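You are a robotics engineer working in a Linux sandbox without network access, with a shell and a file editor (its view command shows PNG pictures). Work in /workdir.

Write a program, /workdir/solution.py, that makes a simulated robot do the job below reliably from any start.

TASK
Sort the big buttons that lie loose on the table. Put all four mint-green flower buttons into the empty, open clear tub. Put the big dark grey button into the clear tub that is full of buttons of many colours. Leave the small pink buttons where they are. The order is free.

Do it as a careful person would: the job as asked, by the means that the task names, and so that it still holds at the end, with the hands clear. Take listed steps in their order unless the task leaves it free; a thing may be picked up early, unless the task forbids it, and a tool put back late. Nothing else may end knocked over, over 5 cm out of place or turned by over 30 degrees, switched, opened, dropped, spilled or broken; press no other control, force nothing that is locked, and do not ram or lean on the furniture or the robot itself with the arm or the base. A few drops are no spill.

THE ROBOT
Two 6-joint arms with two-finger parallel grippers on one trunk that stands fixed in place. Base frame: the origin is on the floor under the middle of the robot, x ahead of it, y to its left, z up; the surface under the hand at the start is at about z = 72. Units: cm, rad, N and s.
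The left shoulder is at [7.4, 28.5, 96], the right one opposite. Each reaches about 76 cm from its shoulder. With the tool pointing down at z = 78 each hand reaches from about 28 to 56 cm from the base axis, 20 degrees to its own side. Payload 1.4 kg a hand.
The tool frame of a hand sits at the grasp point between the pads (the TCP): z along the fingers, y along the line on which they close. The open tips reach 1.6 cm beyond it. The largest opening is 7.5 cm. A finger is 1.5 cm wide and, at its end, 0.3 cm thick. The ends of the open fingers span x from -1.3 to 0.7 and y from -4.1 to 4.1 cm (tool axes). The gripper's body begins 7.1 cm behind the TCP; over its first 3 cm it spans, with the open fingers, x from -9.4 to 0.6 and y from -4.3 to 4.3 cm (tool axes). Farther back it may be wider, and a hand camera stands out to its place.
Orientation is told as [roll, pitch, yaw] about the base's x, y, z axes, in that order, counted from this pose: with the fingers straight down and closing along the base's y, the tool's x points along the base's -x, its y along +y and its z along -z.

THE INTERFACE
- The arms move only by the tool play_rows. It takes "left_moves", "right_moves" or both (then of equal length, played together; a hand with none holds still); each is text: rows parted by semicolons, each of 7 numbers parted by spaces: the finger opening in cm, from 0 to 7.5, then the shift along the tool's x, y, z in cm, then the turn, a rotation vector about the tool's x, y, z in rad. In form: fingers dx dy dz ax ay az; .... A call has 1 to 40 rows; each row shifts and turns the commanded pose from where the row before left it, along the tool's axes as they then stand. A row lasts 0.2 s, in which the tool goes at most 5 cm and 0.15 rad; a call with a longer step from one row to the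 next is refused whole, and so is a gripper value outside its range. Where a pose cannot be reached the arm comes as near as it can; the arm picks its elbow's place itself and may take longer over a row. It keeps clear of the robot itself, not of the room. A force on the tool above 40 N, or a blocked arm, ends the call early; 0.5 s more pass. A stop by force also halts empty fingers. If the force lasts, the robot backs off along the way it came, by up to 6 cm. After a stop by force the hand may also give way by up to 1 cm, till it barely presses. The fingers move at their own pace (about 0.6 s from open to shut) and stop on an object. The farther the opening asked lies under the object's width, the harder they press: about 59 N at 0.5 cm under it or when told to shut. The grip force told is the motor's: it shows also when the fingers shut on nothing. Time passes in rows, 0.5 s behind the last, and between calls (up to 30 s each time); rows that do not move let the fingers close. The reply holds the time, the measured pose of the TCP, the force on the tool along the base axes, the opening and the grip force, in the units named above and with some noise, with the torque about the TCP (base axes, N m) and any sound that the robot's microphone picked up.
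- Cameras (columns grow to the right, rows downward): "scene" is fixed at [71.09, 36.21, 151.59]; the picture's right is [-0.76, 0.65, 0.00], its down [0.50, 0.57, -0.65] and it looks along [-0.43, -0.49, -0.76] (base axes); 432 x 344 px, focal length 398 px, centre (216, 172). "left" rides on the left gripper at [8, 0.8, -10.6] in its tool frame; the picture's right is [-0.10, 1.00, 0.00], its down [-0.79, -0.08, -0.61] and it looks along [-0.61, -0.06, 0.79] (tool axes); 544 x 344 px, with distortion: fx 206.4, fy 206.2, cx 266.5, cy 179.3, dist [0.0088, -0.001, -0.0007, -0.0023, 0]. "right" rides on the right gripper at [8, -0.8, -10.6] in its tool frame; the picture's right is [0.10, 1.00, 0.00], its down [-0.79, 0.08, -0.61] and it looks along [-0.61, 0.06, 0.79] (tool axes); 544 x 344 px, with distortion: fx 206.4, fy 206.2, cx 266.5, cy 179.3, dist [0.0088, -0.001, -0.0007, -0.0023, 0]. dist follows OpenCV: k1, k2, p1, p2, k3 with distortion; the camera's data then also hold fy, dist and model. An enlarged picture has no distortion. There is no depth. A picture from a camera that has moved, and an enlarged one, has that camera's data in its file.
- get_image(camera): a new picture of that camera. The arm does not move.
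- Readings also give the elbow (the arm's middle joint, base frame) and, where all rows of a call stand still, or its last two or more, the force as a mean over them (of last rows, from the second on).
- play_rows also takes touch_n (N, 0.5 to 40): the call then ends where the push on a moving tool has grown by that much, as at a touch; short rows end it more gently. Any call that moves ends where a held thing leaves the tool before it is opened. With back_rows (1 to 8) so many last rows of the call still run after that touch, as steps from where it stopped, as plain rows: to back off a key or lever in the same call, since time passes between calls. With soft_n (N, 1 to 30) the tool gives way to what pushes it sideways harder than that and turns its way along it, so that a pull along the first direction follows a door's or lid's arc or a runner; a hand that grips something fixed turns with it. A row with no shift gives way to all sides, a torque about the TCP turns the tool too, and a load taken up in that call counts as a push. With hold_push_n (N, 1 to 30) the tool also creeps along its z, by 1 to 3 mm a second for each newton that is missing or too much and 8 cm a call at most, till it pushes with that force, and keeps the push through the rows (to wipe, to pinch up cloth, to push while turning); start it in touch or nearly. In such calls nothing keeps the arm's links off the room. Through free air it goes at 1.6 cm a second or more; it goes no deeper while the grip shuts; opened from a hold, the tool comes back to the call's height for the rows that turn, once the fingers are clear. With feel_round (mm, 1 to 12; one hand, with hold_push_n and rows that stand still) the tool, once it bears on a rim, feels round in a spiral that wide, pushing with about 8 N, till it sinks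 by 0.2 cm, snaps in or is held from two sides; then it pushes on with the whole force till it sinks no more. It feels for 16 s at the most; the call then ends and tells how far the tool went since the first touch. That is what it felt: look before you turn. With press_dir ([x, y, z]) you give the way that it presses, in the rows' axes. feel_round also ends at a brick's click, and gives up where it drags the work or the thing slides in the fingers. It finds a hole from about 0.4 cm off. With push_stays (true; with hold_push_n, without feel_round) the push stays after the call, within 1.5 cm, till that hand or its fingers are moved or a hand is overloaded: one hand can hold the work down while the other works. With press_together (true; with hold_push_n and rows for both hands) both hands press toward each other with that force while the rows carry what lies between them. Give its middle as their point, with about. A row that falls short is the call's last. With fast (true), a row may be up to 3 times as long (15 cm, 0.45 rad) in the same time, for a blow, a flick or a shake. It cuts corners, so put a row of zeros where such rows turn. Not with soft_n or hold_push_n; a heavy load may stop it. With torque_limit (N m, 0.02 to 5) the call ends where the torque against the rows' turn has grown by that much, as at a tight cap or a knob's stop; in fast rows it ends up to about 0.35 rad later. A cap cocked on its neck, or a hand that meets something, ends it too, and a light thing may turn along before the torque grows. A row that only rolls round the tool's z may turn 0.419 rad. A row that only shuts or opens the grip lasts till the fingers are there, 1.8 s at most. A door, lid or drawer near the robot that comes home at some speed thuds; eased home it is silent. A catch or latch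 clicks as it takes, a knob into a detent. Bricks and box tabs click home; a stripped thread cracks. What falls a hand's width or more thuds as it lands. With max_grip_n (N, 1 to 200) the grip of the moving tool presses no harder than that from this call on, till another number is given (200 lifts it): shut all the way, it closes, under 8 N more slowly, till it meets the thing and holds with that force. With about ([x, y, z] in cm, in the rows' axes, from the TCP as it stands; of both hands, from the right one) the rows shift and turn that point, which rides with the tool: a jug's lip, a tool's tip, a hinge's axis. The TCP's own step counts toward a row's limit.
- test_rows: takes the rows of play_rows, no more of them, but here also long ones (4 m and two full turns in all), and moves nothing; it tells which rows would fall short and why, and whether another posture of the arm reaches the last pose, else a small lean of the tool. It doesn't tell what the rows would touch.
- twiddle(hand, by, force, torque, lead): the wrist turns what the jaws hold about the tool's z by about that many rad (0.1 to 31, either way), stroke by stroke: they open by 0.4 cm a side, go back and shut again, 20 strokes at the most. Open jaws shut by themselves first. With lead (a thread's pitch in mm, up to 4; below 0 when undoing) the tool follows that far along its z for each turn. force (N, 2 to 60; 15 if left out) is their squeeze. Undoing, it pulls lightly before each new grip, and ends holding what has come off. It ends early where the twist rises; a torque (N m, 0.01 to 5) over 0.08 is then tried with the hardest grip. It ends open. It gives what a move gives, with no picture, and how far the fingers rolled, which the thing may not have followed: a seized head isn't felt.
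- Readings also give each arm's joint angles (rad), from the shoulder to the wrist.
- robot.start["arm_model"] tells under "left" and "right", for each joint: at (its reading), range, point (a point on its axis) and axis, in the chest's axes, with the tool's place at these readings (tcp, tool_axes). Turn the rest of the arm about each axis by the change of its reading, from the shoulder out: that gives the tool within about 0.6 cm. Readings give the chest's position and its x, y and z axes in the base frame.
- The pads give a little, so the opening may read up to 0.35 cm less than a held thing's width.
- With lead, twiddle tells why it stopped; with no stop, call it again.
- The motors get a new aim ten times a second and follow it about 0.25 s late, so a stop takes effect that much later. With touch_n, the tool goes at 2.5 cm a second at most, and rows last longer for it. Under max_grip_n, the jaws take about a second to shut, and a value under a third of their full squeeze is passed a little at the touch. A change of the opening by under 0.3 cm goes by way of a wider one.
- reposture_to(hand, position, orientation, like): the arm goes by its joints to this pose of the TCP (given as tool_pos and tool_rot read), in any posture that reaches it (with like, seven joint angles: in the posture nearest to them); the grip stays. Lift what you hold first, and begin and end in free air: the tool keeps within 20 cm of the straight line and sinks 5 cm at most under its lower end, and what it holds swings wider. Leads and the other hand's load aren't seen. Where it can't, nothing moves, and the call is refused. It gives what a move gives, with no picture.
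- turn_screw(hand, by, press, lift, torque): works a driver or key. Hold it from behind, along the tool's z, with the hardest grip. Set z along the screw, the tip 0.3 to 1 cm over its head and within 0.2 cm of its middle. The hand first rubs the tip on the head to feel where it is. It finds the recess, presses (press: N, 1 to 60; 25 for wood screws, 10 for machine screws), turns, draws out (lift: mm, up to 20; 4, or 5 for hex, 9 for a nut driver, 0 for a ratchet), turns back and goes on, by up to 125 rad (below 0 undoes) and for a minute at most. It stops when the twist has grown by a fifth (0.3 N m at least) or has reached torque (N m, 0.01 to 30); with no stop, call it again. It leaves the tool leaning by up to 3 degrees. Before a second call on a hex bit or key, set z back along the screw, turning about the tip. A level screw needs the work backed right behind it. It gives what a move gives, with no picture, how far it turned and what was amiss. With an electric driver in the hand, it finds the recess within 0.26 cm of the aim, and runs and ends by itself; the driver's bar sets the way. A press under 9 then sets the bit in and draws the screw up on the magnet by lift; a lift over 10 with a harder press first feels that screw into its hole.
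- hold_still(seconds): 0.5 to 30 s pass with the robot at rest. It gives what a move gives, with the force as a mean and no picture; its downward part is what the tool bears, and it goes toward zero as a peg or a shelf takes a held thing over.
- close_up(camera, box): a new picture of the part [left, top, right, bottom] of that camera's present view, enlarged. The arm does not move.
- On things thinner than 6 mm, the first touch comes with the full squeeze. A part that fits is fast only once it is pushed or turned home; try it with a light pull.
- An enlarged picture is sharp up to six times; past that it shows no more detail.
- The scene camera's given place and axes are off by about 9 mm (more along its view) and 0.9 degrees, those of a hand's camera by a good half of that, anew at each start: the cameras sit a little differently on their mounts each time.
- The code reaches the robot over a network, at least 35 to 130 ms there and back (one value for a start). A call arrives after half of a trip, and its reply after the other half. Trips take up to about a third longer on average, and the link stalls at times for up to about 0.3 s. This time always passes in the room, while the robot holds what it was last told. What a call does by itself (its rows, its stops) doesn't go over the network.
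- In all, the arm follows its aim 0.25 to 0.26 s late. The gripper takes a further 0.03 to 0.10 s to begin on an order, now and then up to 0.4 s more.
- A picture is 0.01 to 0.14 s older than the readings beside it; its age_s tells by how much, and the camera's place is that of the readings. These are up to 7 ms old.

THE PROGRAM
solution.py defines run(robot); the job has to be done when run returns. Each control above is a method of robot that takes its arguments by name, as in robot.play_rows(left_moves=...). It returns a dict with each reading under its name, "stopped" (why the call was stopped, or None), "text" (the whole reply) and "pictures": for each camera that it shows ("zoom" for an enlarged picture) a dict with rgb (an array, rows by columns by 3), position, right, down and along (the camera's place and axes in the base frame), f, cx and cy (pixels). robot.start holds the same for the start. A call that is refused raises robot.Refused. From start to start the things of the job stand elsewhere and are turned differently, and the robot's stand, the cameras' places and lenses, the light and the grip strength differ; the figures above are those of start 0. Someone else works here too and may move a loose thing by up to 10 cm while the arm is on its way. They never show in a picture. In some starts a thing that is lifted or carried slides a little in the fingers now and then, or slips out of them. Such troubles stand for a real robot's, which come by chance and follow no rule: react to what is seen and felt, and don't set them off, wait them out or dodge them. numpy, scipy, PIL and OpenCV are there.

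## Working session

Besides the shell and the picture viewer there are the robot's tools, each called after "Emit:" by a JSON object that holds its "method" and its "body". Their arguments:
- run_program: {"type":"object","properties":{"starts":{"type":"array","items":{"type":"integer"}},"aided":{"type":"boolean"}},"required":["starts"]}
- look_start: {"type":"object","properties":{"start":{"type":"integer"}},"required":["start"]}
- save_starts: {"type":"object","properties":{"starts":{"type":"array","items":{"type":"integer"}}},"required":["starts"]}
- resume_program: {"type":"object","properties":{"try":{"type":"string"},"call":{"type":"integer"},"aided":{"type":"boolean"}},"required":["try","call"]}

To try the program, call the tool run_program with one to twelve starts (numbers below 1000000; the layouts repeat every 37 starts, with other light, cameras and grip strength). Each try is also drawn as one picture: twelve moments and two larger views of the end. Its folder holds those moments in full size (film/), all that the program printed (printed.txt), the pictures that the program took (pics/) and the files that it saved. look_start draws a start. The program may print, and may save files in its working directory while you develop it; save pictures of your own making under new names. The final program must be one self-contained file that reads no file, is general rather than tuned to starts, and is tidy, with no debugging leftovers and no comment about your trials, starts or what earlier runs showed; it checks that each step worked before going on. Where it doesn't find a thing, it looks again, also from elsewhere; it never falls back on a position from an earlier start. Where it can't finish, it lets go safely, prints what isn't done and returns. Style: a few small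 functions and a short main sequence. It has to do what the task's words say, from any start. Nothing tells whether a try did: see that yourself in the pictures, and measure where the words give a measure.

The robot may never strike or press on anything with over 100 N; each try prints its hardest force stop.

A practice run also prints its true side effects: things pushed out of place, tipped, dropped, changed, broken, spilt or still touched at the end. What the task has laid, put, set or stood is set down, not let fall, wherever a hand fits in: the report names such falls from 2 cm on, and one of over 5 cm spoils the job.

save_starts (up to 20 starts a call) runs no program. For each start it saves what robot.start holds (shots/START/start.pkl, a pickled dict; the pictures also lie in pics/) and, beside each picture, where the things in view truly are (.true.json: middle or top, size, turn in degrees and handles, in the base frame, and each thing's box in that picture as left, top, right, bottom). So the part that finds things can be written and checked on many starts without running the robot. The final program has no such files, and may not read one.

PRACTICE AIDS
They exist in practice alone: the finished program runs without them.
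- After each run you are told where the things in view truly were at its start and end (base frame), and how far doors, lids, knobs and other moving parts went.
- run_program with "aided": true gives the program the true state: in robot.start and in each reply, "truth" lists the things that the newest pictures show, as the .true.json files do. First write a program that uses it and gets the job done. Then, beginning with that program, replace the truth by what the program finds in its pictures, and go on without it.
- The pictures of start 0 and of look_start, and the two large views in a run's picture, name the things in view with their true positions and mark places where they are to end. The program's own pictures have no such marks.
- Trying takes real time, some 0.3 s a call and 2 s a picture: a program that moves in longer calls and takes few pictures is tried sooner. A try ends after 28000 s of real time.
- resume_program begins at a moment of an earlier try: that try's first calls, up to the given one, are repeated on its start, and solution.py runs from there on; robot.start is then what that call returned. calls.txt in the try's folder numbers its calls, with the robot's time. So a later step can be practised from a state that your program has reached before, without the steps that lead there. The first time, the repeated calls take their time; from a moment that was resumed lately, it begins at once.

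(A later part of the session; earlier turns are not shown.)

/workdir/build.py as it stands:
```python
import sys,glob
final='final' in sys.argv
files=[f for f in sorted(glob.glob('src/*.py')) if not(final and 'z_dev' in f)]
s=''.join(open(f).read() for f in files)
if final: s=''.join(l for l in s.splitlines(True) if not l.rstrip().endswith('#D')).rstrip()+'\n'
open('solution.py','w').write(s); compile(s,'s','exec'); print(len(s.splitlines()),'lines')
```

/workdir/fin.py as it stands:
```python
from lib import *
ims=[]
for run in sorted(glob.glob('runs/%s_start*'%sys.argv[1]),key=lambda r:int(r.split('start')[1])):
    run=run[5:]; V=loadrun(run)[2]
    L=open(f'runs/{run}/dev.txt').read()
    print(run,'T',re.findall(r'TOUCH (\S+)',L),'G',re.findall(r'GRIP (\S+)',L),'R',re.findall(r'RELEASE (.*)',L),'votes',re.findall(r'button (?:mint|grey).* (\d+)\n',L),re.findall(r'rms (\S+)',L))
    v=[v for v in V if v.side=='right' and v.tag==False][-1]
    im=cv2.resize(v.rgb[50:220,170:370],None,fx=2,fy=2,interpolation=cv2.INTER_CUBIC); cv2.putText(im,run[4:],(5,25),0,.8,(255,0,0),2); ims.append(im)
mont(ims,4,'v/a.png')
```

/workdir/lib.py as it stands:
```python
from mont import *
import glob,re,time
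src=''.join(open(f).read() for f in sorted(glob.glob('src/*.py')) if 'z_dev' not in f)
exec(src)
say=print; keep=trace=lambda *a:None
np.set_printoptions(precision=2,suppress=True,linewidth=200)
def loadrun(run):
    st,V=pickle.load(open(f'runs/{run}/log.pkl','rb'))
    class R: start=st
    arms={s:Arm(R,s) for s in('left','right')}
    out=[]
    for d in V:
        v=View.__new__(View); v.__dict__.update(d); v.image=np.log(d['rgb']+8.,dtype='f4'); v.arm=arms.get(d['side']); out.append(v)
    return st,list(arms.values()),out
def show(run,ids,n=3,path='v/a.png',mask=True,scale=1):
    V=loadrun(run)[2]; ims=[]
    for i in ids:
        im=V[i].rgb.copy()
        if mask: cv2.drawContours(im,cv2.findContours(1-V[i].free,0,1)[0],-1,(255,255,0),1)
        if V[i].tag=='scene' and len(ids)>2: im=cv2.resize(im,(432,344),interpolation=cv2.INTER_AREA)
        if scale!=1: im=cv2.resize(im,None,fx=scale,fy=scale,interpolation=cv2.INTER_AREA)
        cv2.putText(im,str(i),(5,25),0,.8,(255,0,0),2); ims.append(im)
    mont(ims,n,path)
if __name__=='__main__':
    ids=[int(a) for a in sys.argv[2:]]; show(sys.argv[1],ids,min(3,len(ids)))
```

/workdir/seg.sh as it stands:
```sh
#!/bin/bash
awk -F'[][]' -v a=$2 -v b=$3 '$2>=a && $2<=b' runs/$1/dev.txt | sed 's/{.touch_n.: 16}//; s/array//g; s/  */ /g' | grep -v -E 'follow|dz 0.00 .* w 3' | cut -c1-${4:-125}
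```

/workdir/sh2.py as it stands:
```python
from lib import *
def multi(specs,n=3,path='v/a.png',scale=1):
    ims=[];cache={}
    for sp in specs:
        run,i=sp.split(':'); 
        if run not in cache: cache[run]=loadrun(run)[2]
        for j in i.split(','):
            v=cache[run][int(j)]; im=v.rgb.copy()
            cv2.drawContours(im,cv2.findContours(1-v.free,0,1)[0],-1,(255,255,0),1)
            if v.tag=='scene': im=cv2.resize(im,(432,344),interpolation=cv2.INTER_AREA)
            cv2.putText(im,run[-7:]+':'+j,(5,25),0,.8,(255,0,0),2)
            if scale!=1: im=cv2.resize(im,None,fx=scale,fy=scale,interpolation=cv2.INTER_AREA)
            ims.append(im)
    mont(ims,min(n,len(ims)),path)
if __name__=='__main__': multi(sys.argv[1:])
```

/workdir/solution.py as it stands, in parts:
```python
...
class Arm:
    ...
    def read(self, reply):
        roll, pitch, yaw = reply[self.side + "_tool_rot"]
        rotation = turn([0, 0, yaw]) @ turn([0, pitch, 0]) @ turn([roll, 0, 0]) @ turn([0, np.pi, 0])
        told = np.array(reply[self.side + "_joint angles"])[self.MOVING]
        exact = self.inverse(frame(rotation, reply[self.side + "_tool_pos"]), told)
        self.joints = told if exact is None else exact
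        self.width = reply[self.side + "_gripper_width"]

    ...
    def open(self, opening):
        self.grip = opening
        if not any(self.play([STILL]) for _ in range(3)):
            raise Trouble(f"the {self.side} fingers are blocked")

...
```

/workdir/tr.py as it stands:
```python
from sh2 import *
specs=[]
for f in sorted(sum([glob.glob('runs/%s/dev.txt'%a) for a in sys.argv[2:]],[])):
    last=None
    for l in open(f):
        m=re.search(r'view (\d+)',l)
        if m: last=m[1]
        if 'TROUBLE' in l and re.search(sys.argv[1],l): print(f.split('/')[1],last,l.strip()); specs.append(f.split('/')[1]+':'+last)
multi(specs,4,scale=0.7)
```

Emit:
{"method": "run_program", "body": {"starts": [79,89,62,60,47,59,44,55]}}

```text
start 79: the program ran to its end; ended at 431 s after 303 calls; force stops 0; side effects: none; picture: runs/015_start79/film.png
truly, at the start (base frame, cm): 18 mm spare flower button middle [48.4, -10.5, 72.2], turned 13.0 degrees; sorting tub middle [38.1, -20.8, 74.0], turned 135.0 degrees; 18 mm spare flower button middle [32.6, -9.7, 72.2], turned 70.0 degrees; 18 mm spare flower button middle [29.3, -23.1, 72.2], turned -114.0 degrees; 18 mm spare flower button middle [26.8, -33.5, 72.2], turned -30.0 degrees; 18 mm spare button middle [36.7, 17.0, 72.2], turned -2.0 degrees; mixed button tub top [42.2, 5.2, 72.2], turned 7.0 degrees; 15 mm flower button middle [39.6, 0.5, 73.1], turned 44.0 degrees; 15 mm button middle [39.3, 3.6, 72.8], turned -158.0 degrees; 15 mm flower button middle [39.5, 2.6, 72.7], turned 49.0 degrees; 15 mm flower button middle [39.1, 6.2, 73.0], turned 106.0 degrees; 12.5 mm flower button middle [40.2, -0.8, 72.7], turned 88.0 degrees; 12.5 mm button middle [40.4, 1.6, 72.7], turned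 15.0 degrees; 15 mm button middle [40.3, 4.7, 73.0], turned -17.0 degrees; 10 mm button middle [40.8, 2.6, 72.8], turned -25.0 degrees; 15 mm flower button middle [38.9, 7.8, 72.7], turned 38.0 degrees
truly, at the end (base frame, cm): 18 mm spare flower button middle [36.6, -22.4, 72.4], turned 31.0 degrees; sorting tub middle [38.1, -20.8, 74.0], turned 135.0 degrees; 18 mm spare flower button middle [37.3, -20.3, 72.4], turned -28.0 degrees; 18 mm spare flower button middle [39.4, -20.1, 72.4], turned 84.0 degrees; 18 mm spare flower button middle [37.3, -21.4, 72.7], turned 28.0 degrees; 18 mm spare button middle [40.7, 3.0, 73.3], turned -6.0 degrees; mixed button tub top [42.2, 5.2, 72.2], turned 7.0 degrees; shirt button tub lid middle [58.0, -44.0, 75.9], turned -82.0 degrees; sorting tub lid middle [53.5, -32.5, 72.3], turned -6.0 degrees; shirt button tub middle [58.0, -44.0, 74.0], turned -82.0 degrees
truly, parts that move: scale tare button slides from 0 (shut) to 2 (open) mm: -0 at the start, -0 to -0 on the way, -0 at the end
All big buttons are in their tubs.

start 89: the program ran to its end; ended at 633 s after 455 calls; force stops 0; side effects: none; picture: runs/015_start89/film.png
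truly, at the start (base frame, cm): 18 mm spare flower button middle [59.2, -10.9, 72.2], turned 124.0 degrees; sorting tub middle [44.5, -17.6, 74.0], turned 27.0 degrees; 18 mm spare flower button middle [53.5, -3.2, 72.2], turned -47.0 degrees; 18 mm spare flower button middle [32.1, -14.7, 72.2], turned 129.0 degrees; 18 mm spare flower button middle [37.0, -28.0, 72.2], turned 70.0 degrees; 18 mm spare button middle [44.0, 24.8, 72.2], turned -108.0 degrees; mixed button tub top [42.4, 7.7, 72.2], turned 71.0 degrees; 12.5 mm domed button middle [36.5, 8.5, 72.6], turned -140.0 degrees; 12.5 mm button middle [38.0, 8.6, 72.9], turned 73.0 degrees; 15 mm flower button middle [38.0, 10.1, 72.8], turned 11.0 degrees; 15 mm button middle [37.9, 11.8, 72.7], turned -120.0 degrees; 10 mm button middle [36.0, 6.8, 72.6], turned -26.0 degrees; 15 mm domed button middle [37.2, 9.1, 72.6], turned -113.0 degrees; 12.5 mm flower button middle [36.6, 6.7, 72.7], turned 70.0 degrees; 12.5 mm domed button middle [39.1, 10.7, 73.0], turned -113.0 degrees; 12.5 mm button middle [37.4, 10.5, 72.4], turned -95.0 degrees
truly, at the end (base frame, cm): 18 mm spare flower button middle [43.0, -14.9, 72.4], turned -10.0 degrees; sorting tub middle [44.5, -17.6, 74.0], turned 27.0 degrees; 18 mm spare flower button middle [43.2, -18.1, 72.4], turned -50.0 degrees; 18 mm spare flower button middle [44.5, -19.5, 72.4], turned 104.0 degrees; 18 mm spare flower button middle [42.9, -16.7, 72.6], turned 94.0 degrees; 18 mm spare button middle [42.0, 7.6, 73.3], turned -110.0 degrees; mixed button tub top [42.4, 7.7, 72.2], turned 71.0 degrees
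truly, parts that move: scale tare button slides from 0 (shut) to 2 (open) mm: -0 at the start, -0 to -0 on the way, -0 at the end
A step failed: no grey button is under the fingers.
A step failed: a mint button was not held.
All big buttons are in their tubs.

start 62: the program ran to its end; ended at 406 s after 288 calls; force stops 0; side effects: none; picture: runs/015_start62/film.png
truly, at the start (base frame, cm): 18 mm spare flower button middle [54.2, -2.0, 72.2], turned 134.0 degrees; sorting tub middle [42.4, -14.9, 74.0], turned 29.0 degrees; 18 mm spare flower button middle [37.1, -1.7, 72.2], turned 68.0 degrees; 18 mm spare flower button middle [27.4, -20.6, 72.2], turned 12.0 degrees; 18 mm spare flower button middle [33.7, -32.3, 72.2], turned -39.0 degrees; 18 mm spare button middle [32.5, 29.1, 72.2], turned 120.0 degrees; mixed button tub top [40.0, 8.4, 72.2], turned -115.0 degrees; 15 mm button middle [35.5, 9.3, 72.8], turned 26.0 degrees; 15 mm domed button middle [33.8, 8.5, 72.5], turned -48.0 degrees; 10 mm button middle [34.6, 10.2, 72.6], turned 179.0 degrees; 15 mm domed button middle [35.1, 8.1, 72.7], turned 62.0 degrees; 12.5 mm flower button middle [35.4, 7.0, 72.8], turned 29.0 degrees; 12.5 mm flower button middle [35.1, 11.4, 72.6], turned -86.0 degrees; 12.5 mm button middle [36.1, 8.0, 72.8], turned -75.0 degrees; 12.5 mm domed button middle [36.8, 11.0, 72.8], turned 112.0 degrees; 15 mm flower button middle [37.9, 9.7, 73.0], turned -103.0 degrees
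truly, at the end (base frame, cm): 18 mm spare flower button middle [41.3, -15.5, 72.4], turned 136.0 degrees; sorting tub middle [42.4, -14.9, 74.0], turned 29.0 degrees; 18 mm spare flower button middle [43.0, -17.0, 72.4], turned -151.0 degrees; 18 mm spare flower button middle [41.7, -13.8, 72.4], turned -78.0 degrees; 18 mm spare flower button middle [40.7, -12.3, 72.4], turned -93.0 degrees; 18 mm spare button middle [39.8, 8.5, 73.5], turned 89.0 degrees; mixed button tub top [40.0, 8.4, 72.2], turned -115.0 degrees; shirt button tub lid middle [58.0, -44.0, 75.9], turned -82.0 degrees; sorting tub lid middle [53.5, -32.5, 72.3], turned -6.0 degrees; shirt button tub middle [58.0, -44.0, 74.0], turned -82.0 degrees; scale tare button middle [53.7, -67.0, 73.9], slid to -0.0 (shut 0.0, open 0.2); 12.5 mm flower button middle [35.9, 13.3, 72.7], turned -34.0 degrees; thread spool middle [47.0, -76.0, 74.1], turned -90.0 degrees
truly, parts that move: scale tare button slides from 0 (shut) to 2 (open) mm: -0 at the start, -0 to -0 on the way, -0 at the end
All big buttons are in their tubs.

start 60: the program ran to its end; ended at 456 s after 378 calls; force stops 0; side effects: none; picture: runs/015_start60/film.png
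truly, at the start (base frame, cm): 18 mm spare flower button middle [24.6, -2.8, 72.2], turned -153.0 degrees; sorting tub middle [42.2, -15.4, 74.0], turned 145.0 degrees; 18 mm spare flower button middle [20.7, 3.9, 72.2], turned 179.0 degrees; 18 mm spare flower button middle [36.7, -1.3, 72.2], turned -27.0 degrees; 18 mm spare flower button middle [20.4, -29.6, 72.2], turned 164.0 degrees; 18 mm spare button middle [37.7, 33.9, 72.2], turned 68.0 degrees; mixed button tub top [34.5, 9.4, 72.2], turned 174.0 degrees; 15 mm flower button middle [38.0, 13.4, 73.1], turned -149.0 degrees; 15 mm button middle [33.9, 13.9, 72.8], turned -45.0 degrees; 12.5 mm domed button middle [36.0, 13.2, 72.8], turned 41.0 degrees; 12.5 mm flower button middle [35.7, 15.0, 72.6], turned -157.0 degrees; 10 mm button middle [34.4, 15.1, 72.6], turned 108.0 degrees; 12.5 mm flower button middle [37.8, 14.9, 72.7], turned -105.0 degrees; mixed button tub middle [34.5, 9.4, 74.3], turned 174.0 degrees; 15 mm flower button middle [35.0, 11.8, 73.0], turned -174.0 degrees; 12.5 mm domed button middle [36.6, 14.3, 72.5], turned 75.0 degrees
truly, at the end (base frame, cm): 18 mm spare flower button middle [42.6, -13.8, 72.4], turned 132.0 degrees; sorting tub middle [42.2, -15.4, 74.0], turned 145.0 degrees; 18 mm spare flower button middle [40.8, -17.9, 72.4], turned -70.0 degrees; 18 mm spare flower button middle [41.4, -16.0, 72.4], turned 94.0 degrees; 18 mm spare flower button middle [42.0, -15.3, 72.7], turned 145.0 degrees; 18 mm spare button middle [33.2, 9.4, 73.5], turned 55.0 degrees; mixed button tub top [34.5, 9.4, 72.2], turned 174.0 degrees; shirt button tub lid middle [53.0, -44.0, 75.9], turned -82.0 degrees; 11 mm shirt button middle [51.4, -45.4, 72.4], turned -41.0 degrees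; 11 mm shirt button middle [51.2, -42.6, 72.4], turned -86.0 degrees; 11 mm shirt button middle [51.4, -43.9, 72.4], turned -8.0 degrees; shirt button tub middle [53.0, -44.0, 74.0], turned -82.0 degrees; sorting tub lid middle [48.5, -32.5, 72.3], turned -6.0 degrees; 11 mm shirt button middle [52.8, -44.1, 72.4], turned -24.0 degrees; 11 mm shirt button middle [53.1, -42.7, 72.4], turned -90.0 degrees; 15 mm domed button middle [32.6, 15.2, 72.5], turned -118.0 degrees
All big buttons are in their tubs.

start 47: the program ran to its end; ended at 512 s after 373 calls; force stops 0; side effects: none; picture: runs/015_start47/film.png
truly, at the start (base frame, cm): 18 mm spare flower button middle [47.5, 1.0, 72.2], turned 17.0 degrees; sorting tub middle [54.9, -11.3, 74.0], turned 58.0 degrees; 18 mm spare flower button middle [42.3, -1.8, 72.2], turned 40.0 degrees; 18 mm spare flower button middle [44.5, -9.1, 72.2], turned -178.0 degrees; 18 mm spare flower button middle [48.6, -30.4, 72.2], turned -79.0 degrees; 18 mm spare button middle [38.1, 25.9, 72.2], turned -20.0 degrees; mixed button tub top [42.2, 11.9, 72.2], turned 28.0 degrees; 12.5 mm button middle [37.9, 14.0, 72.9], turned 98.0 degrees; 15 mm flower button middle [38.9, 11.7, 73.0], turned 127.0 degrees; 12.5 mm flower button middle [37.3, 15.2, 72.7], turned 28.0 degrees; 15 mm flower button middle [38.2, 13.1, 72.7], turned 59.0 degrees; 12.5 mm button middle [39.3, 13.1, 72.9], turned 97.0 degrees; 12.5 mm flower button middle [37.4, 14.5, 72.4], turned 167.0 degrees; 15 mm flower button middle [40.4, 12.2, 73.0], turned -90.0 degrees; 15 mm domed button middle [38.8, 15.0, 72.7], turned 131.0 degrees; mixed button tub middle [42.2, 11.9, 74.3], turned 28.0 degrees
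truly, at the end (base frame, cm): 18 mm spare flower button middle [51.9, -9.7, 72.4], turned -51.0 degrees; sorting tub middle [54.9, -11.3, 74.0], turned 58.0 degrees; 18 mm spare flower button middle [53.6, -12.0, 72.4], turned 76.0 degrees; 18 mm spare flower button middle [53.0, -11.1, 72.6], turned -180.0 degrees; 18 mm spare flower button middle [55.4, -12.4, 72.4], turned -27.0 degrees; 18 mm spare button middle [41.7, 12.2, 73.5], turned -71.0 degrees; mixed button tub top [42.2, 11.9, 72.2], turned 28.0 degrees; 12.5 mm domed button middle [38.5, 16.5, 72.6], turned 177.0 degrees; 10 mm button middle [36.9, 15.6, 72.6], turned -69.0 degrees; 15 mm button middle [41.7, 18.0, 72.7], turned -162.0 degrees; 12.5 mm button middle [40.5, 17.4, 72.4], turned -138.0 degrees; 15 mm domed button middle [39.3, 16.5, 72.6], turned -156.0 degrees; 12.5 mm flower button middle [37.3, 15.2, 72.7], turned 28.0 degrees; 15 mm flower button middle [40.6, 16.7, 72.8], turned -31.0 degrees; 12.5 mm flower button middle [38.3, 15.3, 72.4], turned -6.0 degrees; 12.5 mm button middle [39.6, 15.6, 72.9], turned 30.0 degrees
truly, parts that move: scale tare button slides from 0 (shut) to 2 (open) mm: -0 at the start, -0 to -0 on the way, -0 at the end
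A step failed: no mint button is under the fingers.
All big buttons are in their tubs.

start 59: the program ran to its end; ended at 507 s after 376 calls; force stops 0; side effects: none; picture: runs/015_start59/film.png
truly, at the start (base frame, cm): 18 mm spare flower button middle [56.0, -7.0, 72.2], turned 165.0 degrees; sorting tub middle [34.7, -9.1, 74.0], turned -31.0 degrees; 18 mm spare flower button middle [45.7, 1.1, 72.2], turned 114.0 degrees; 18 mm spare flower button middle [45.2, -5.3, 72.2], turned -44.0 degrees; 18 mm spare flower button middle [26.5, -24.8, 72.2], turned 96.0 degrees; 18 mm spare button middle [49.6, 18.2, 72.2], turned 16.0 degrees; mixed button tub top [30.9, 9.4, 72.2], turned 156.0 degrees; mixed button tub middle [30.9, 9.4, 74.3], turned 156.0 degrees; 12.5 mm domed button middle [28.4, 10.7, 73.2], turned 88.0 degrees; 15 mm flower button middle [32.2, 11.5, 73.0], turned 168.0 degrees; 12.5 mm button middle [32.1, 10.2, 73.1], turned -83.0 degrees; 15 mm flower button middle [30.4, 10.9, 72.9], turned -171.0 degrees; 10 mm button middle [28.9, 12.0, 72.9], turned 109.0 degrees; 15 mm flower button middle [31.2, 12.2, 72.8], turned -9.0 degrees; 12.5 mm button middle [30.5, 13.3, 72.8], turned -164.0 degrees; 15 mm button middle [31.7, 13.9, 72.8], turned -63.0 degrees
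truly, at the end (base frame, cm): 18 mm spare flower button middle [33.7, -10.2, 72.4], turned -162.0 degrees; sorting tub middle [34.7, -9.1, 74.0], turned -31.0 degrees; 18 mm spare flower button middle [34.1, -11.8, 72.5], turned 117.0 degrees; 18 mm spare flower button middle [34.9, -7.2, 72.4], turned -105.0 degrees; 18 mm spare flower button middle [33.6, -8.7, 72.5], turned 55.0 degrees; 18 mm spare button middle [28.4, 8.1, 73.2], turned 3.0 degrees; mixed button tub top [30.9, 9.4, 72.2], turned 156.0 degrees; 15 mm domed button middle [30.9, 15.6, 72.5], turned -137.0 degrees; 15 mm flower button middle [30.4, 14.7, 72.4], turned -30.0 degrees; 12.5 mm flower button middle [29.4, 14.0, 72.8], turned -60.0 degrees; 15 mm domed button middle [30.6, 14.3, 72.7], turned -27.0 degrees; 10 mm button middle [32.6, 14.8, 72.6], turned 90.0 degrees; 15 mm button middle [31.7, 13.9, 72.8], turned -63.0 degrees; 12.5 mm button middle [29.3, 13.3, 72.4], turned 65.0 degrees; 12.5 mm button middle [30.5, 13.3, 72.8], turned -164.0 degrees; 12.5 mm flower button middle [33.8, 14.4, 72.6], turned -175.0 degrees
truly, parts that move: scale tare button slides from 0 (shut) to 2 (open) mm: -0 at the start, -0 to -0 on the way, -0 at the end
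A step failed: no grey button is under the fingers.
All big buttons are in their tubs.

start 44: the program ran to its end; ended at 497 s after 357 calls; force stops 0; side effects: none; picture: runs/015_start44/film.png
truly, at the start (base frame, cm): 18 mm spare flower button middle [39.8, -3.3, 72.2], turned -80.0 degrees; sorting tub middle [43.7, -23.8, 74.0], turned 134.0 degrees; 18 mm spare flower button middle [43.1, -2.4, 72.2], turned -143.0 degrees; 18 mm spare flower button middle [51.3, -11.9, 72.2], turned 78.0 degrees; 18 mm spare flower button middle [38.9, -42.4, 72.2], turned 59.0 degrees; 18 mm spare button middle [52.8, 24.3, 72.2], turned 126.0 degrees; mixed button tub top [39.9, 8.2, 72.2], turned -110.0 degrees; 15 mm domed button middle [33.8, 7.8, 72.5], turned -43.0 degrees; 10 mm button middle [34.4, 9.6, 72.6], turned -177.0 degrees; 12.5 mm flower button middle [35.4, 6.4, 72.8], turned 34.0 degrees; 15 mm button middle [35.3, 8.7, 72.8], turned 31.0 degrees; 15 mm domed button middle [35.1, 7.6, 72.7], turned 67.0 degrees; 12.5 mm button middle [36.1, 7.5, 72.8], turned -71.0 degrees; 12.5 mm flower button middle [34.8, 10.8, 72.6], turned -81.0 degrees; 15 mm flower button middle [37.1, 8.3, 72.8], turned 85.0 degrees; 12.5 mm flower button middle [35.5, 10.3, 72.4], turned 19.0 degrees
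truly, at the end (base frame, cm): 18 mm spare flower button middle [44.0, -22.4, 72.5], turned -126.0 degrees; sorting tub middle [43.7, -23.8, 74.0], turned 134.0 degrees; 18 mm spare flower button middle [41.9, -24.6, 72.6], turned -133.0 degrees; 18 mm spare flower button middle [43.1, -23.7, 72.4], turned -25.0 degrees; 18 mm spare flower button middle [41.4, -25.7, 72.6], turned 128.0 degrees; 18 mm spare button middle [39.4, 8.3, 73.5], turned 98.0 degrees; mixed button tub top [39.9, 8.2, 72.2], turned -110.0 degrees; 12.5 mm flower button middle [35.4, 12.7, 72.7], turned -29.0 degrees
truly, parts that move: scale tare button slides from 0 (shut) to 2 (open) mm: -0 at the start, -0 to -0 on the way, -0 at the end
A step failed: no grey button is under the fingers.
All big buttons are in their tubs.

start 55: the program ran to its end; ended at 422 s after 289 calls; force stops 0; side effects: none; picture: runs/015_start55/film.png
truly, at the start (base frame, cm): 18 mm spare flower button middle [38.6, -1.9, 72.2], turned 173.0 degrees; sorting tub middle [37.3, -18.2, 74.0], turned -157.0 degrees; 18 mm spare flower button middle [34.5, 10.0, 72.2], turned -6.0 degrees; 18 mm spare flower button middle [32.0, -7.4, 72.2], turned -78.0 degrees; 18 mm spare flower button middle [52.7, -17.5, 72.2], turned 47.0 degrees; 18 mm spare button middle [36.2, 15.8, 72.2], turned 87.0 degrees; mixed button tub top [48.0, 16.4, 72.2], turned 164.0 degrees; 15 mm button middle [44.0, 12.9, 72.7], turned 75.0 degrees; 15 mm flower button middle [44.6, 15.3, 73.0], turned -164.0 degrees; 15 mm button middle [44.2, 11.6, 72.7], turned -26.0 degrees; 12.5 mm domed button middle [45.2, 12.9, 73.0], turned -19.0 degrees; 12.5 mm domed button middle [45.4, 17.3, 73.2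], turned 97.0 degrees; 15 mm flower button middle [45.9, 11.8, 72.8], turned 105.0 degrees; 15 mm domed button middle [45.5, 16.6, 73.0], turned -59.0 degrees; 15 mm flower button middle [46.0, 15.0, 72.7], turned -174.0 degrees; mixed button tub middle [48.0, 16.4, 74.3], turned 164.0 degrees
truly, at the end (base frame, cm): 18 mm spare flower button middle [37.5, -19.7, 72.5], turned 129.0 degrees; sorting tub middle [37.3, -18.2, 74.0], turned -157.0 degrees; 18 mm spare flower button middle [36.2, -18.7, 72.4], turned -36.0 degrees; 18 mm spare flower button middle [35.9, -16.1, 72.4], turned 174.0 degrees; 18 mm spare flower button middle [36.5, -17.0, 72.7], turned 47.0 degrees; 18 mm spare button middle [46.4, 19.7, 73.2], turned 154.0 degrees; mixed button tub top [48.0, 16.4, 72.2], turned 164.0 degrees; 15 mm domed button middle [47.1, 22.5, 72.5], turned -128.0 degrees; 12.5 mm flower button middle [45.9, 20.7, 72.8], turned -50.0 degrees; 15 mm flower button middle [46.8, 21.5, 72.4], turned -22.0 degrees; 15 mm domed button middle [47.0, 21.2, 72.7], turned -18.0 degrees; 12.5 mm button middle [45.9, 20.0, 72.4], turned 74.0 degrees; 12.5 mm button middle [47.0, 20.2, 72.8], turned -156.0 degrees; 10 mm button middle [45.7, 18.7, 72.9], turned 119.0 degrees; 15 mm button middle [48.2, 21.0, 72.8], turned -55.0 degrees; 10 mm button middle [48.9, 22.0, 72.6], turned 98.0 degrees
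truly, parts that move: scale tare button slides from 0 (shut) to 2 (open) mm: -0 at the start, -0 to -0 on the way, -0 at the end
All big buttons are in their tubs.
```

```bash
cd /workdir; python3 fin.py 015; python3 tr.py . '015_*'; for r in 89 47 59 44; do echo == $r; grep -B9 TROUBLE runs/015_start$r/dev.txt | sed 's/array//g; s/  */ /g' | cut -c1-200; done
```

```text
015_start44 T ['-0.00', '0.10', '0.04', '-0.06', '-0.02', '-0.16'] G ['1.52', '1.56', '1.52', '1.56', '1.64'] R ['0.57', '0.46', '0.53', '0.44', '1.72'] votes ['12', '11', '11', '8', '5', '6'] ['0.41']
015_start47 T ['-0.06', '0.41', '0.30', '0.12', '-0.00', '0.35', '-0.02', '0.04'] G ['1.63', '1.54', '1.52', '1.56', '1.54'] R ['1.71', '0.48', '0.51', '0.98', '0.45'] votes ['12', '11', '11', '9', '7', '13'] ['0.41']
015_start55 T ['0.17', '0.47', '-0.00', '0.37', '0.23', '0.29', '0.02'] G ['1.63', '1.54', '1.53', '1.53', '1.57'] R ['1.85', '0.89', '0.57', '0.79', '0.98'] votes ['12', '11', '11', '10', '10'] ['0.35']
015_start59 T ['0.24', '-0.03', '0.23', '-0.01', '0.27', '-0.02', '0.03', '0.14'] G ['1.56', '1.56', '1.56', '1.55', '1.63'] R ['0.71', '0.51', '0.90', '0.69', '1.93'] votes ['13', '12', '12', '10', '7', '7'] ['0.42']
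015_start60 T ['0.08', '-0.00', '0.01', '0.49', '0.00', '0.85', '-0.02', '-0.01', '0.57', '0.37', '0.01', '-0.01', '-0.02'] G ['1.64', '1.57', '1.51', '1.51', '1.53'] R ['1.96', '0.60', '0.85', '0.42', '0.93'] votes ['9', '7', '7', '6', '4'] ['0.37']
015_start62 T ['-0.01', '0.22', '0.06', '0.22', '0.08', '-0.07'] G ['1.63', '1.56', '1.54', '1.54', '1.58'] R ['2.01', '0.50', '0.67', '0.70', '0.92'] votes ['13', '10', '8', '7', '7'] ['0.37']
015_start79 T ['-0.05', '0.15', '-0.01', '0.07', '0.02', '0.01', '-0.06'] G ['1.62', '1.51', '1.54', '1.51', '1.51'] R ['2.00', '0.66', '0.87', '0.88', '0.57'] votes ['12', '10', '9', '8', '5'] ['0.30']
015_start89 T ['0.87', '-0.04', '-0.02', '0.83', '-0.04', '0.42', '0.36', '0.02', '0.36', '-0.02', '-0.00', '0.88', '-0.04', '-0.02'] G ['1.55', '0.00', '1.55', '1.55', '1.63', '1.52'] R ['0.40', '0.61', '0.76', '1.68', '0.71'] votes ['13', '11', '9', '8', '7', '13', '8'] ['0.40']
015_start44 20 [123] TROUBLE no grey button is under the fingers
015_start47 35 [286] TROUBLE no mint button is under the fingers
015_start59 20 [121] TROUBLE no grey button is under the fingers
015_start89 20 [130] TROUBLE no grey button is under the fingers
015_start89 31 [256] TROUBLE a mint button was not held
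== 89
[123] l 9 dz 0.00 h 7.05 err [-0.09 0.09] [ 0.1 -0.3 -0.1] w 3.11 F [-7.9, 0.7, 0.6] 
[125] l 6 dz 0.01 h 5.51 err [-0.35 -0.03] [-0.1 -0.5 0. ] w 3.11 F [-2.1, 1.0, 0.7] P 
[126] l 5 dz 0.00 h 4.10 err [0.02 0. ] [ 0. -0. -0.] w 3.11 F [-1.5, 0.0, 1.8] P 
[127] l 2 dz 0.00 h 3.60 err [-0.05 0.01] [-0.1 -0.1 -0. ] w 3.11 F [-0.3, 0.8, 2.5] P 
[128] l 2 dz 0.00 h 3.04 err [ 0.03 -0.01] [-0.1 -0. -0. ] w 3.11 F [-1.3, -0.2, 1.7] P 
[129] l 2 dz 0.00 h 2.49 err [0.1 0.03] [-0.1 0.2 -0. ] w 3.11 F [3.8, -0.4, 0.8] P 
[130] l 2 dz 0.00 h 1.95 err [ 0.17 -0. ] [ 0. 0.3 -0. ] w 3.11 F [-0.7, 0.1, 1.0] P 
[130] view 20 True
[130] sight [44.16 24.82] []
[130] TROUBLE no grey button is under the fingers
--
[252] r 2 dz 0.00 h 0.02 err [0.09 0.03] [ 0.1 0.3 -0. ] w 3.03 F [-3.5, -1.9, 2.0] P 
[253] r 2 dz 0.00 h -0.01 err [0.1 0.05] [ 0.1 0.3 -0. ] w 3.03 F [-5.2, -2.1, 3.8] P 
[254] r 2 dz 0.00 h -0.04 err [0.1 0.05] [ 0.1 0.3 -0. ] w 3.03 F [-7.5, -2.9, 5.1] P 
[254] TOUCH -0.04 sag 0.83
[254] view 31 True
[254] sight [ 60.32 -10.97] [('mint', ([-0.81, 0.24]), 2.29)]
[254] MISS [0.2 0.02] drift [-0.16 0. ]
[256] r 4 dz 0.00 h -0.02 err [-0.05 0.23] [-0.4 -0.1 0. ] w 0.00 F [-8.4, -4.0, 5.6] P 
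[256] GRIP 0.00
[256] TROUBLE a mint button was not held
== 47
[280] r 6 dz 0.00 h 6.24 err [-0.14 -0.26] [ 1.1 -0.4 -0.1] w 3.13 F [2.8, 1.9, 0.4] P 
[282] r 6 dz 0.03 h 4.76 err [-0.13 -0.1 ] [ 0.5 -0.2 -0.2] w 3.13 F [-0.9, -0.2, 1.3] P 
[283] r 3 dz 0.02 h 3.88 err [-0. 0.06] [ 0. -0. -0.1] w 3.13 F [-0.6, -0.1, 1.8] P 
[284] r 2 dz 0.00 h 3.32 err [0.05 0.15] [-0.3 -0.1 -0.1] w 3.13 F [-2.0, -2.5, 1.4] P 
[285] r 2 dz 0.01 h 2.73 err [-0.04 -0.06] [ 0. -0. 0.2] w 3.13 F [-2.5, -1.4, 1.5] P 
[286] r 2 dz 0.00 h 2.35 err [-0.1 -0.12] [ 0.2 -0. 0.1] w 3.13 F [0.9, 0.6, 1.2] P 
[286] r 2 dz 0.01 h 1.66 err [0.02 0.15] [-0.5 0.2 0.1] w 3.13 F [-0.4, -2.0, 1.9] P 
[286] view 35 True
[286] sight [44.67 -8.42] []
[286] TROUBLE no mint button is under the fingers
== 59
[114] l 9 dz 0.00 h 7.04 err [ 0.06 -0.02] [-0.1 -0. 0.1] w 3.14 F [-4.4, 1.1, -0.1] 
[116] l 6 dz 0.00 h 5.65 err [-0.16 0.07] [-0.2 -0.4 0.2] w 3.14 F [0.0, 0.2, 0.7] P 
[117] l 5 dz 0.01 h 4.03 err [0.07 0. ] [0.1 0.3 0.1] w 3.14 F [-3.8, 1.3, 1.1] P 
[118] l 2 dz 0.01 h 3.35 err [0.01 0.03] [0. 0.1 0.1] w 3.14 F [-2.3, 0.4, 1.8] P 
[119] l 2 dz 0.00 h 3.12 err [-0.18 0.04] [-0.1 -0.3 0.2] w 3.14 F [-0.8, -0.1, 1.5] P 
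[120] l 2 dz 0.01 h 2.37 err [ 0.23 -0.06] [0.1 0.5 0.1] w 3.14 F [-5.5, 1.9, 1.7] P 
[121] l 2 dz 0.01 h 1.98 err [-0.15 0.05] [-0.1 -0.3 0.1] w 3.14 F [-6.8, 2.7, 2.2] P 
[121] view 20 True
[121] sight [50.21 17.91] [('pink', ([2.11, 2.56]), 1.22), ('pink', ([ 2.6 , -1.53]), 1.28)]
[121] TROUBLE no grey button is under the fingers
== 44
[116] l 9 dz 0.00 h 7.11 err [-0.16 0.03] [ 0.1 -0.4 -0.5] w 3.10 F [-1.9, 0.5, 1.7] 
[118] l 6 dz 0.01 h 5.37 err [-0.03 -0.06] [ 0.2 -0. 0.1] w 3.10 F [-10.1, 2.0, 1.4] P 
[119] l 4 dz 0.01 h 4.38 err [-0.13 0.02] [ 0.1 -0.3 0.1] w 3.10 F [0.1, -0.3, 0.6] P 
[120] l 2 dz 0.01 h 3.55 err [ 0.17 -0. ] [-0.1 0.6 0.2] w 3.10 F [3.4, 0.7, 0.0] P 
[121] l 2 dz 0.01 h 3.06 err [0.06 0.07] [-0.2 0.1 0.1] w 3.10 F [2.6, -0.3, 1.2] P 
[122] l 2 dz 0.01 h 2.83 err [-0.09 0.1 ] [-0.3 -0.2 0.1] w 3.10 F [-2.1, 0.1, 2.2] P 
[123] l 2 dz 0.01 h 2.06 err [ 0.1 -0.01] [-0. 0. 0.1] w 3.10 F [5.1, -0.9, 1.0] P 
[123] view 20 True
[123] sight [53.66 23.04] []
[123] TROUBLE no grey button is under the fingers
```

View /workdir/v/a.png

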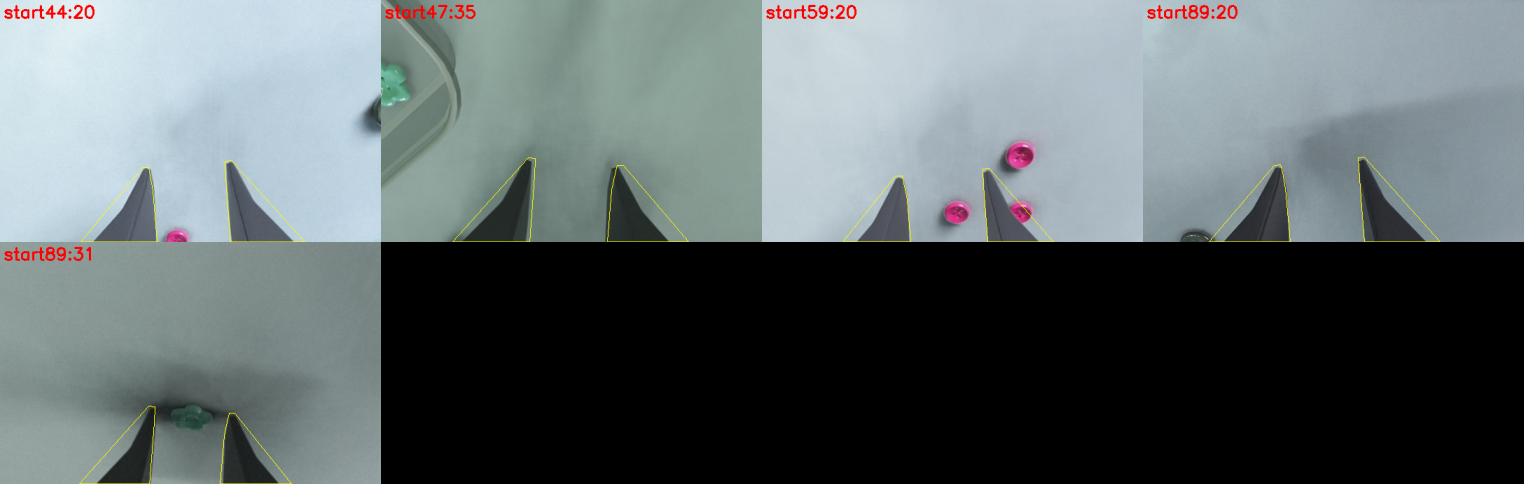

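```bash
cd /workdir && grep -E "button (mint|grey)|grasp plan|MISS|TOUCH|GRIP" runs/015_start89/dev.txt | cut -c1-120; ./seg.sh 015_start89 236 257 140
```

```text
[106] button mint [53.44 -2.99] 2.10 13
[106] button mint [ 59.06 -10.36] 2.40 11
[106] button mint [ 32.03 -14.62] 2.10 9
[106] button grey [43.89 25.03] 2.50 8
[106] button mint [ 36.99 -27.99] 2.10 7
[106] grasp plan [43.89 25.03] swing 0.00 tilt -0.00 cost 0.00
[118] grasp plan [44.16 24.82] swing 0.00 tilt -0.00 cost 0.00
[139] grasp plan [53.44 -2.99] swing 0.00 tilt 0.30 cost 0.73
[147] grasp plan [54.32 -2.75] swing 0.00 tilt 0.45 cost 1.28
[164] TOUCH 0.87 sag 0.00
[164] MISS [1.62 0.17] drift [0.24 0.24]
[177] TOUCH -0.04 sag 0.87
[177] MISS [0.44 0.03] drift [-0.23 -0.16]
[189] TOUCH -0.02 sag 0.83
[189] MISS [0.05 0.06] drift [-0.03 -0.06]
[192] GRIP 1.55
[219] grasp plan [ 59.06 -10.36] swing -0.57 tilt 0.45 cost 5.69
[224] grasp plan [ 60.32 -10.97] swing 0.00 tilt 0.45 cost 1.28
[241] TOUCH 0.83 sag 0.00
[241] MISS [1.39 0.02] drift [0.16 0.09]
[254] TOUCH -0.04 sag 0.83
[254] MISS [0.2  0.02] drift [-0.16  0.  ]
[256] GRIP 0.00
[261] grasp plan [ 32.03 -14.62] swing 0.19 tilt -0.00 cost 0.08
[266] grasp plan [ 32.24 -14.46] swing 0.38 tilt -0.00 cost 0.10
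[285] TOUCH 0.42 sag 0.00
[285] MISS [0.17 0.1 ] drift [-0.1  -0.05]
[287] GRIP 1.55
[318] grasp plan [ 36.99 -27.99] swing 0.00 tilt -0.00 cost 0.00
[324] grasp plan [ 37.34 -28.13] swing 0.00 tilt -0.00 cost 0.10
[342] TOUCH 0.36 sag 0.00
[342] MISS [0.29 0.09] drift [ 0.09 -0.03]
[354] TOUCH 0.02 sag 0.36
[354] MISS [0.15 0.11] drift [0.19 0.01]
[355] GRIP 1.55
[447] button mint [61.1  -9.46] 2.20 13
[447] button grey [47.38 17.14] 2.50 8
[447] grasp plan [47.38 17.14] swing 0.00 tilt -0.00 cost 0.00
[461] grasp plan [47.64 16.92] swing 0.00 tilt -0.00 cost 0.00
[479] TOUCH 0.36 sag 0.00
[479] MISS [0.32 0.07] drift [ 0.1  -0.08]
[492] TOUCH -0.02 sag 0.36
[492] MISS [0.35 0.03] drift [-0.28  0.03]
[504] TOUCH -0.00 sag 0.34
[504] MISS [0.01 0.06] drift [-0.15  0.07]
[506] GRIP 1.63
[541] grasp plan [61.1  -9.46] swing 0.00 tilt 0.45 cost 1.35
[549] grasp plan [62.83 -9.25] swing 0.00 tilt 0.60 cost 2.02
[567] TOUCH 0.88 sag 0.00
[567] MISS [2.02 0.09] drift [0.32 0.1 ]
[580] TOUCH -0.04 sag 0.88
[580] MISS [0.37 0.05] drift [0.4  0.14]
[594] TOUCH -0.02 sag 0.84
[594] MISS [0.25 0.05] drift [0. 0.]
[597] GRIP 1.52
[236] r 2 dz 0.04 h 2.32 err [ 0.09 -0.1 ] [ 0.1 -0. -0. ] w 3.07 F [-9.1, -2.5, 1.5] P 
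[237] r 2 dz 0.12 h 1.58 err [ 0.13 -0.03] [0.1 0.3 0. ] w 3.07 F [-12.2, -4.2, 2.8] P 
[237] view 29 True
[237] sight [ 60.32 -10.97] [('mint', ([0.4 , 0.59]), 2.17)]
[238] r 2 dz 0.38 h 1.15 err [-0.22 -0.21] [ 0.1 -0.1 -0.2] w 3.07 F [-4.7, -1.6, 1.9] P 
[239] r 2 dz -0.03 h 0.91 err [-0.19 0.03] [ 0.1 -0.3 0.1] w 3.03 F [2.7, 0.0, 2.6] P 
[240] r 2 dz -0.02 h 0.88 err [-0.18 0.03] [ 0.1 -0.3 0.1] w 3.03 F [2.6, 0.7, 4.0] P 
[241] TOUCH 0.83 sag 0.00
[241] view 30 True
[241] sight [ 60.32 -10.97] [('mint', ([-0.76, 0.24]), 2.25)]
[241] MISS [1.39 0.02] drift [0.16 0.09]
[243] r 4 dz -2.54 h 0.19 err [0.05 0.01] [0.1 0.4 0.1] w 3.07 F [6.7, 2.4, -1.4] 
[244] r 4 dz -2.38 h 2.24 err [ 0.68 -0.04] [0.1 2.1 0.1] w 3.07 F [0.2, 0.3, -2.5] 
[245] r 2 dz -0.14 h 2.33 err [-0.34 -0.05] [-0. -0.6 0.1] w 3.07 F [5.4, 1.0, -1.0] P 
[246] r 2 dz -0.09 h 1.95 err [0.06 0.01] [-0. -0. -0.] w 3.07 F [-3.2, -1.5, -0.6] P 
[247] r 2 dz 0.10 h 2.07 err [-0.14 -0.01] [ 0. -0.5 0.1] w 3.07 F [-9.3, -3.0, 1.3] P 
[250] r 2 dz -0.10 h 1.17 err [-0.26 -0.01] [ 0. -0.7 0. ] w 3.07 F [3.3, 1.3, 0.6] P 
[251] r 2 dz -0.06 h 0.57 err [-0.01 0.04] [ 0.1 0.1 -0. ] w 3.07 F [-2.7, -1.8, 0.4] P 
[254] TOUCH -0.04 sag 0.83
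[254] view 31 True
[254] sight [ 60.32 -10.97] [('mint', ([-0.81, 0.24]), 2.29)]
[254] MISS [0.2 0.02] drift [-0.16 0. ]
[256] r 4 dz 0.00 h -0.02 err [-0.05 0.23] [-0.4 -0.1 0. ] w 0.00 F [-8.4, -4.0, 5.6] P 
[256] GRIP 0.00
[256] TROUBLE a mint button was not held
[257] r 2 dz 0.00 h -0.01 err [-0.32 0.17] [-0.4 -0.6 0.1] w 2.52 F [-7.2, -3.0, 5.0] 
```

```bash
cd /workdir && python3 build.py final && cp solution.py v/final_a.py && python3 - <<'E'
import ast,re,collections
s=open('solution.py').read()
t=ast.parse(s)
words=collections.Counter(re.findall(r'[A-Za-z_]\w*',s))
names=[n.name for n in ast.walk(t) if isinstance(n,(ast.FunctionDef,ast.ClassDef))]+[n.id for n in ast.walk(t) if isinstance(n,ast.Name) and isinstance(n.ctx,ast.Store)]+[a.asname or a.name for n in ast.walk(t) if isinstance(n,(ast.Import,ast.ImportFrom)) for a in n.names]+[n.attr for n in ast.walk(t) if isinstance(n,ast.Attribute) and isinstance(n.ctx,ast.Store)]
print('once:',[n for n in set(names) if words[n]<2])
import builtins
stored=set(names)|{a.arg for n in ast.walk(t) if isinstance(n,ast.arguments) for a in n.args+[x for x in (n.vararg,n.kwarg) if x]}
print('undefined:',{n.id for n in ast.walk(t) if isinstance(n,ast.Name) and n.id not in stored and not hasattr(builtins,n.id)})
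E
grep -n "#" solution.py; grep -nE "open\(|say|keep\(|trace|last_aim|truth" solution.py; sed -n 1,48p solution.py
```

```text
808 lines
once: ['run']
undefined: {'trouble'}
23:AREA = np.array([[10.0, -58.0], [70.0, 48.0]])      # the part of the table that the arms reach
34:# Cross sections of a finger: distance from its tip, tool x of its sloping edge, thickness.
37:FINGER_BACK = 0.6                                   # tool x of its straight edge
39:# Likely errors of the joint readings, and of the cameras' told turn and place.
101:# ---------------------------------------------------------------- seeing
273:# ---------------------------------------------------------------- moving
329:        low = self.limits[0] + margin * np.array([1, 1, 3.5, 1, 1, 1])      # keep the elbow bent
387:        stalled = -3        # the joints' friction takes up the first rows
420:        self.play([STILL] * 8)      # the soft links settle later than the readings do
448:# ---------------------------------------------------------------- surveying
505:        apart /= (1 + distance(apart)[:, None] ** 2 / 4) ** 0.35       # outliers count less
604:# ---------------------------------------------------------------- planning
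674:# ---------------------------------------------------------------- doing
715:        xy = place_in(arm.look(close=True), from_above)     # down here the fingers' shadow may hide the button
759:        arm.shift_up(1.0)       # fingers that open under load would drag the tub
406:    def open(self, opening):
762:    arm.open(arm.width + 0.9)
777:        arm.open(2.5)
"""Sort the loose big buttons: mint flowers into the empty tub, the grey one into the full tub.

Lengths are in cm and angles in rad. Places are in the base frame unless said otherwise,
and a "height" is that of the fingertips above the table.
"""
from collections import Counter, namedtuple
from contextlib import contextmanager, suppress
from itertools import count, product

import cv2
import numpy as np
from scipy import ndimage
from scipy.cluster.hierarchy import fclusterdata
from scipy.optimize import least_squares

Shape = namedtuple("Shape", "rim floor height filled_to")
Tub = namedtuple("Tub", "shape xy angle fit speckle")
Button = namedtuple("Button", "kind xy area")
Aim = namedtuple("Aim", "xy heading tilt")

TABLE = 72.0
BUTTON_Z = TABLE + 0.2
AREA = np.array([[10.0, -58.0], [70.0, 48.0]])      # the part of the table that the arms reach
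WANTED = {"grey": 1, "mint": 4}
ROUNDS = 9
BUTTON_AREA = {"mint": 2.1, "grey": 2.5, "pink": 1.0}
TUB_SHAPE = {"mint": Shape(rim=(10.9, 7.9), floor=(9.1, 6.1), height=4.0, filled_to=0.2),
             "grey": Shape(rim=(14.5, 9.3), floor=(12.6, 7.4), height=4.6, filled_to=1.3)}

TRAVEL_HEIGHT = 7.0
STILL = np.zeros(6)
OPENING = 3.1
TIP_Z = 1.6
# Cross sections of a finger: distance from its tip, tool x of its sloping edge, thickness.
FINGER = [(0, -0.55, 0.25), (0.5, -1.0, 0.3), (2.6, -2.85, 0.65), (3.4, -3.55, 1.0), (4.0, -4.1, 1.25),
          (4.6, -4.65, 1.5), (5.2, -5.3, 1.8), (5.8, -6.3, 2.1), (6.8, -9.4, 2.6)]
FINGER_BACK = 0.6                                   # tool x of its straight edge

# Likely errors of the joint readings, and of the cameras' told turn and place.
JOINT_ERROR = [0.02, 0.04, 0.04, 0.06, 0.04, 0.06]
HAND_CAMERA_ERROR = [0.007] * 3 + [0.35] * 3
SCENE_CAMERA_ERROR = [0.012] * 3 + [0.8] * 3


class Trouble(Exception):
    """A step did not work out."""
```

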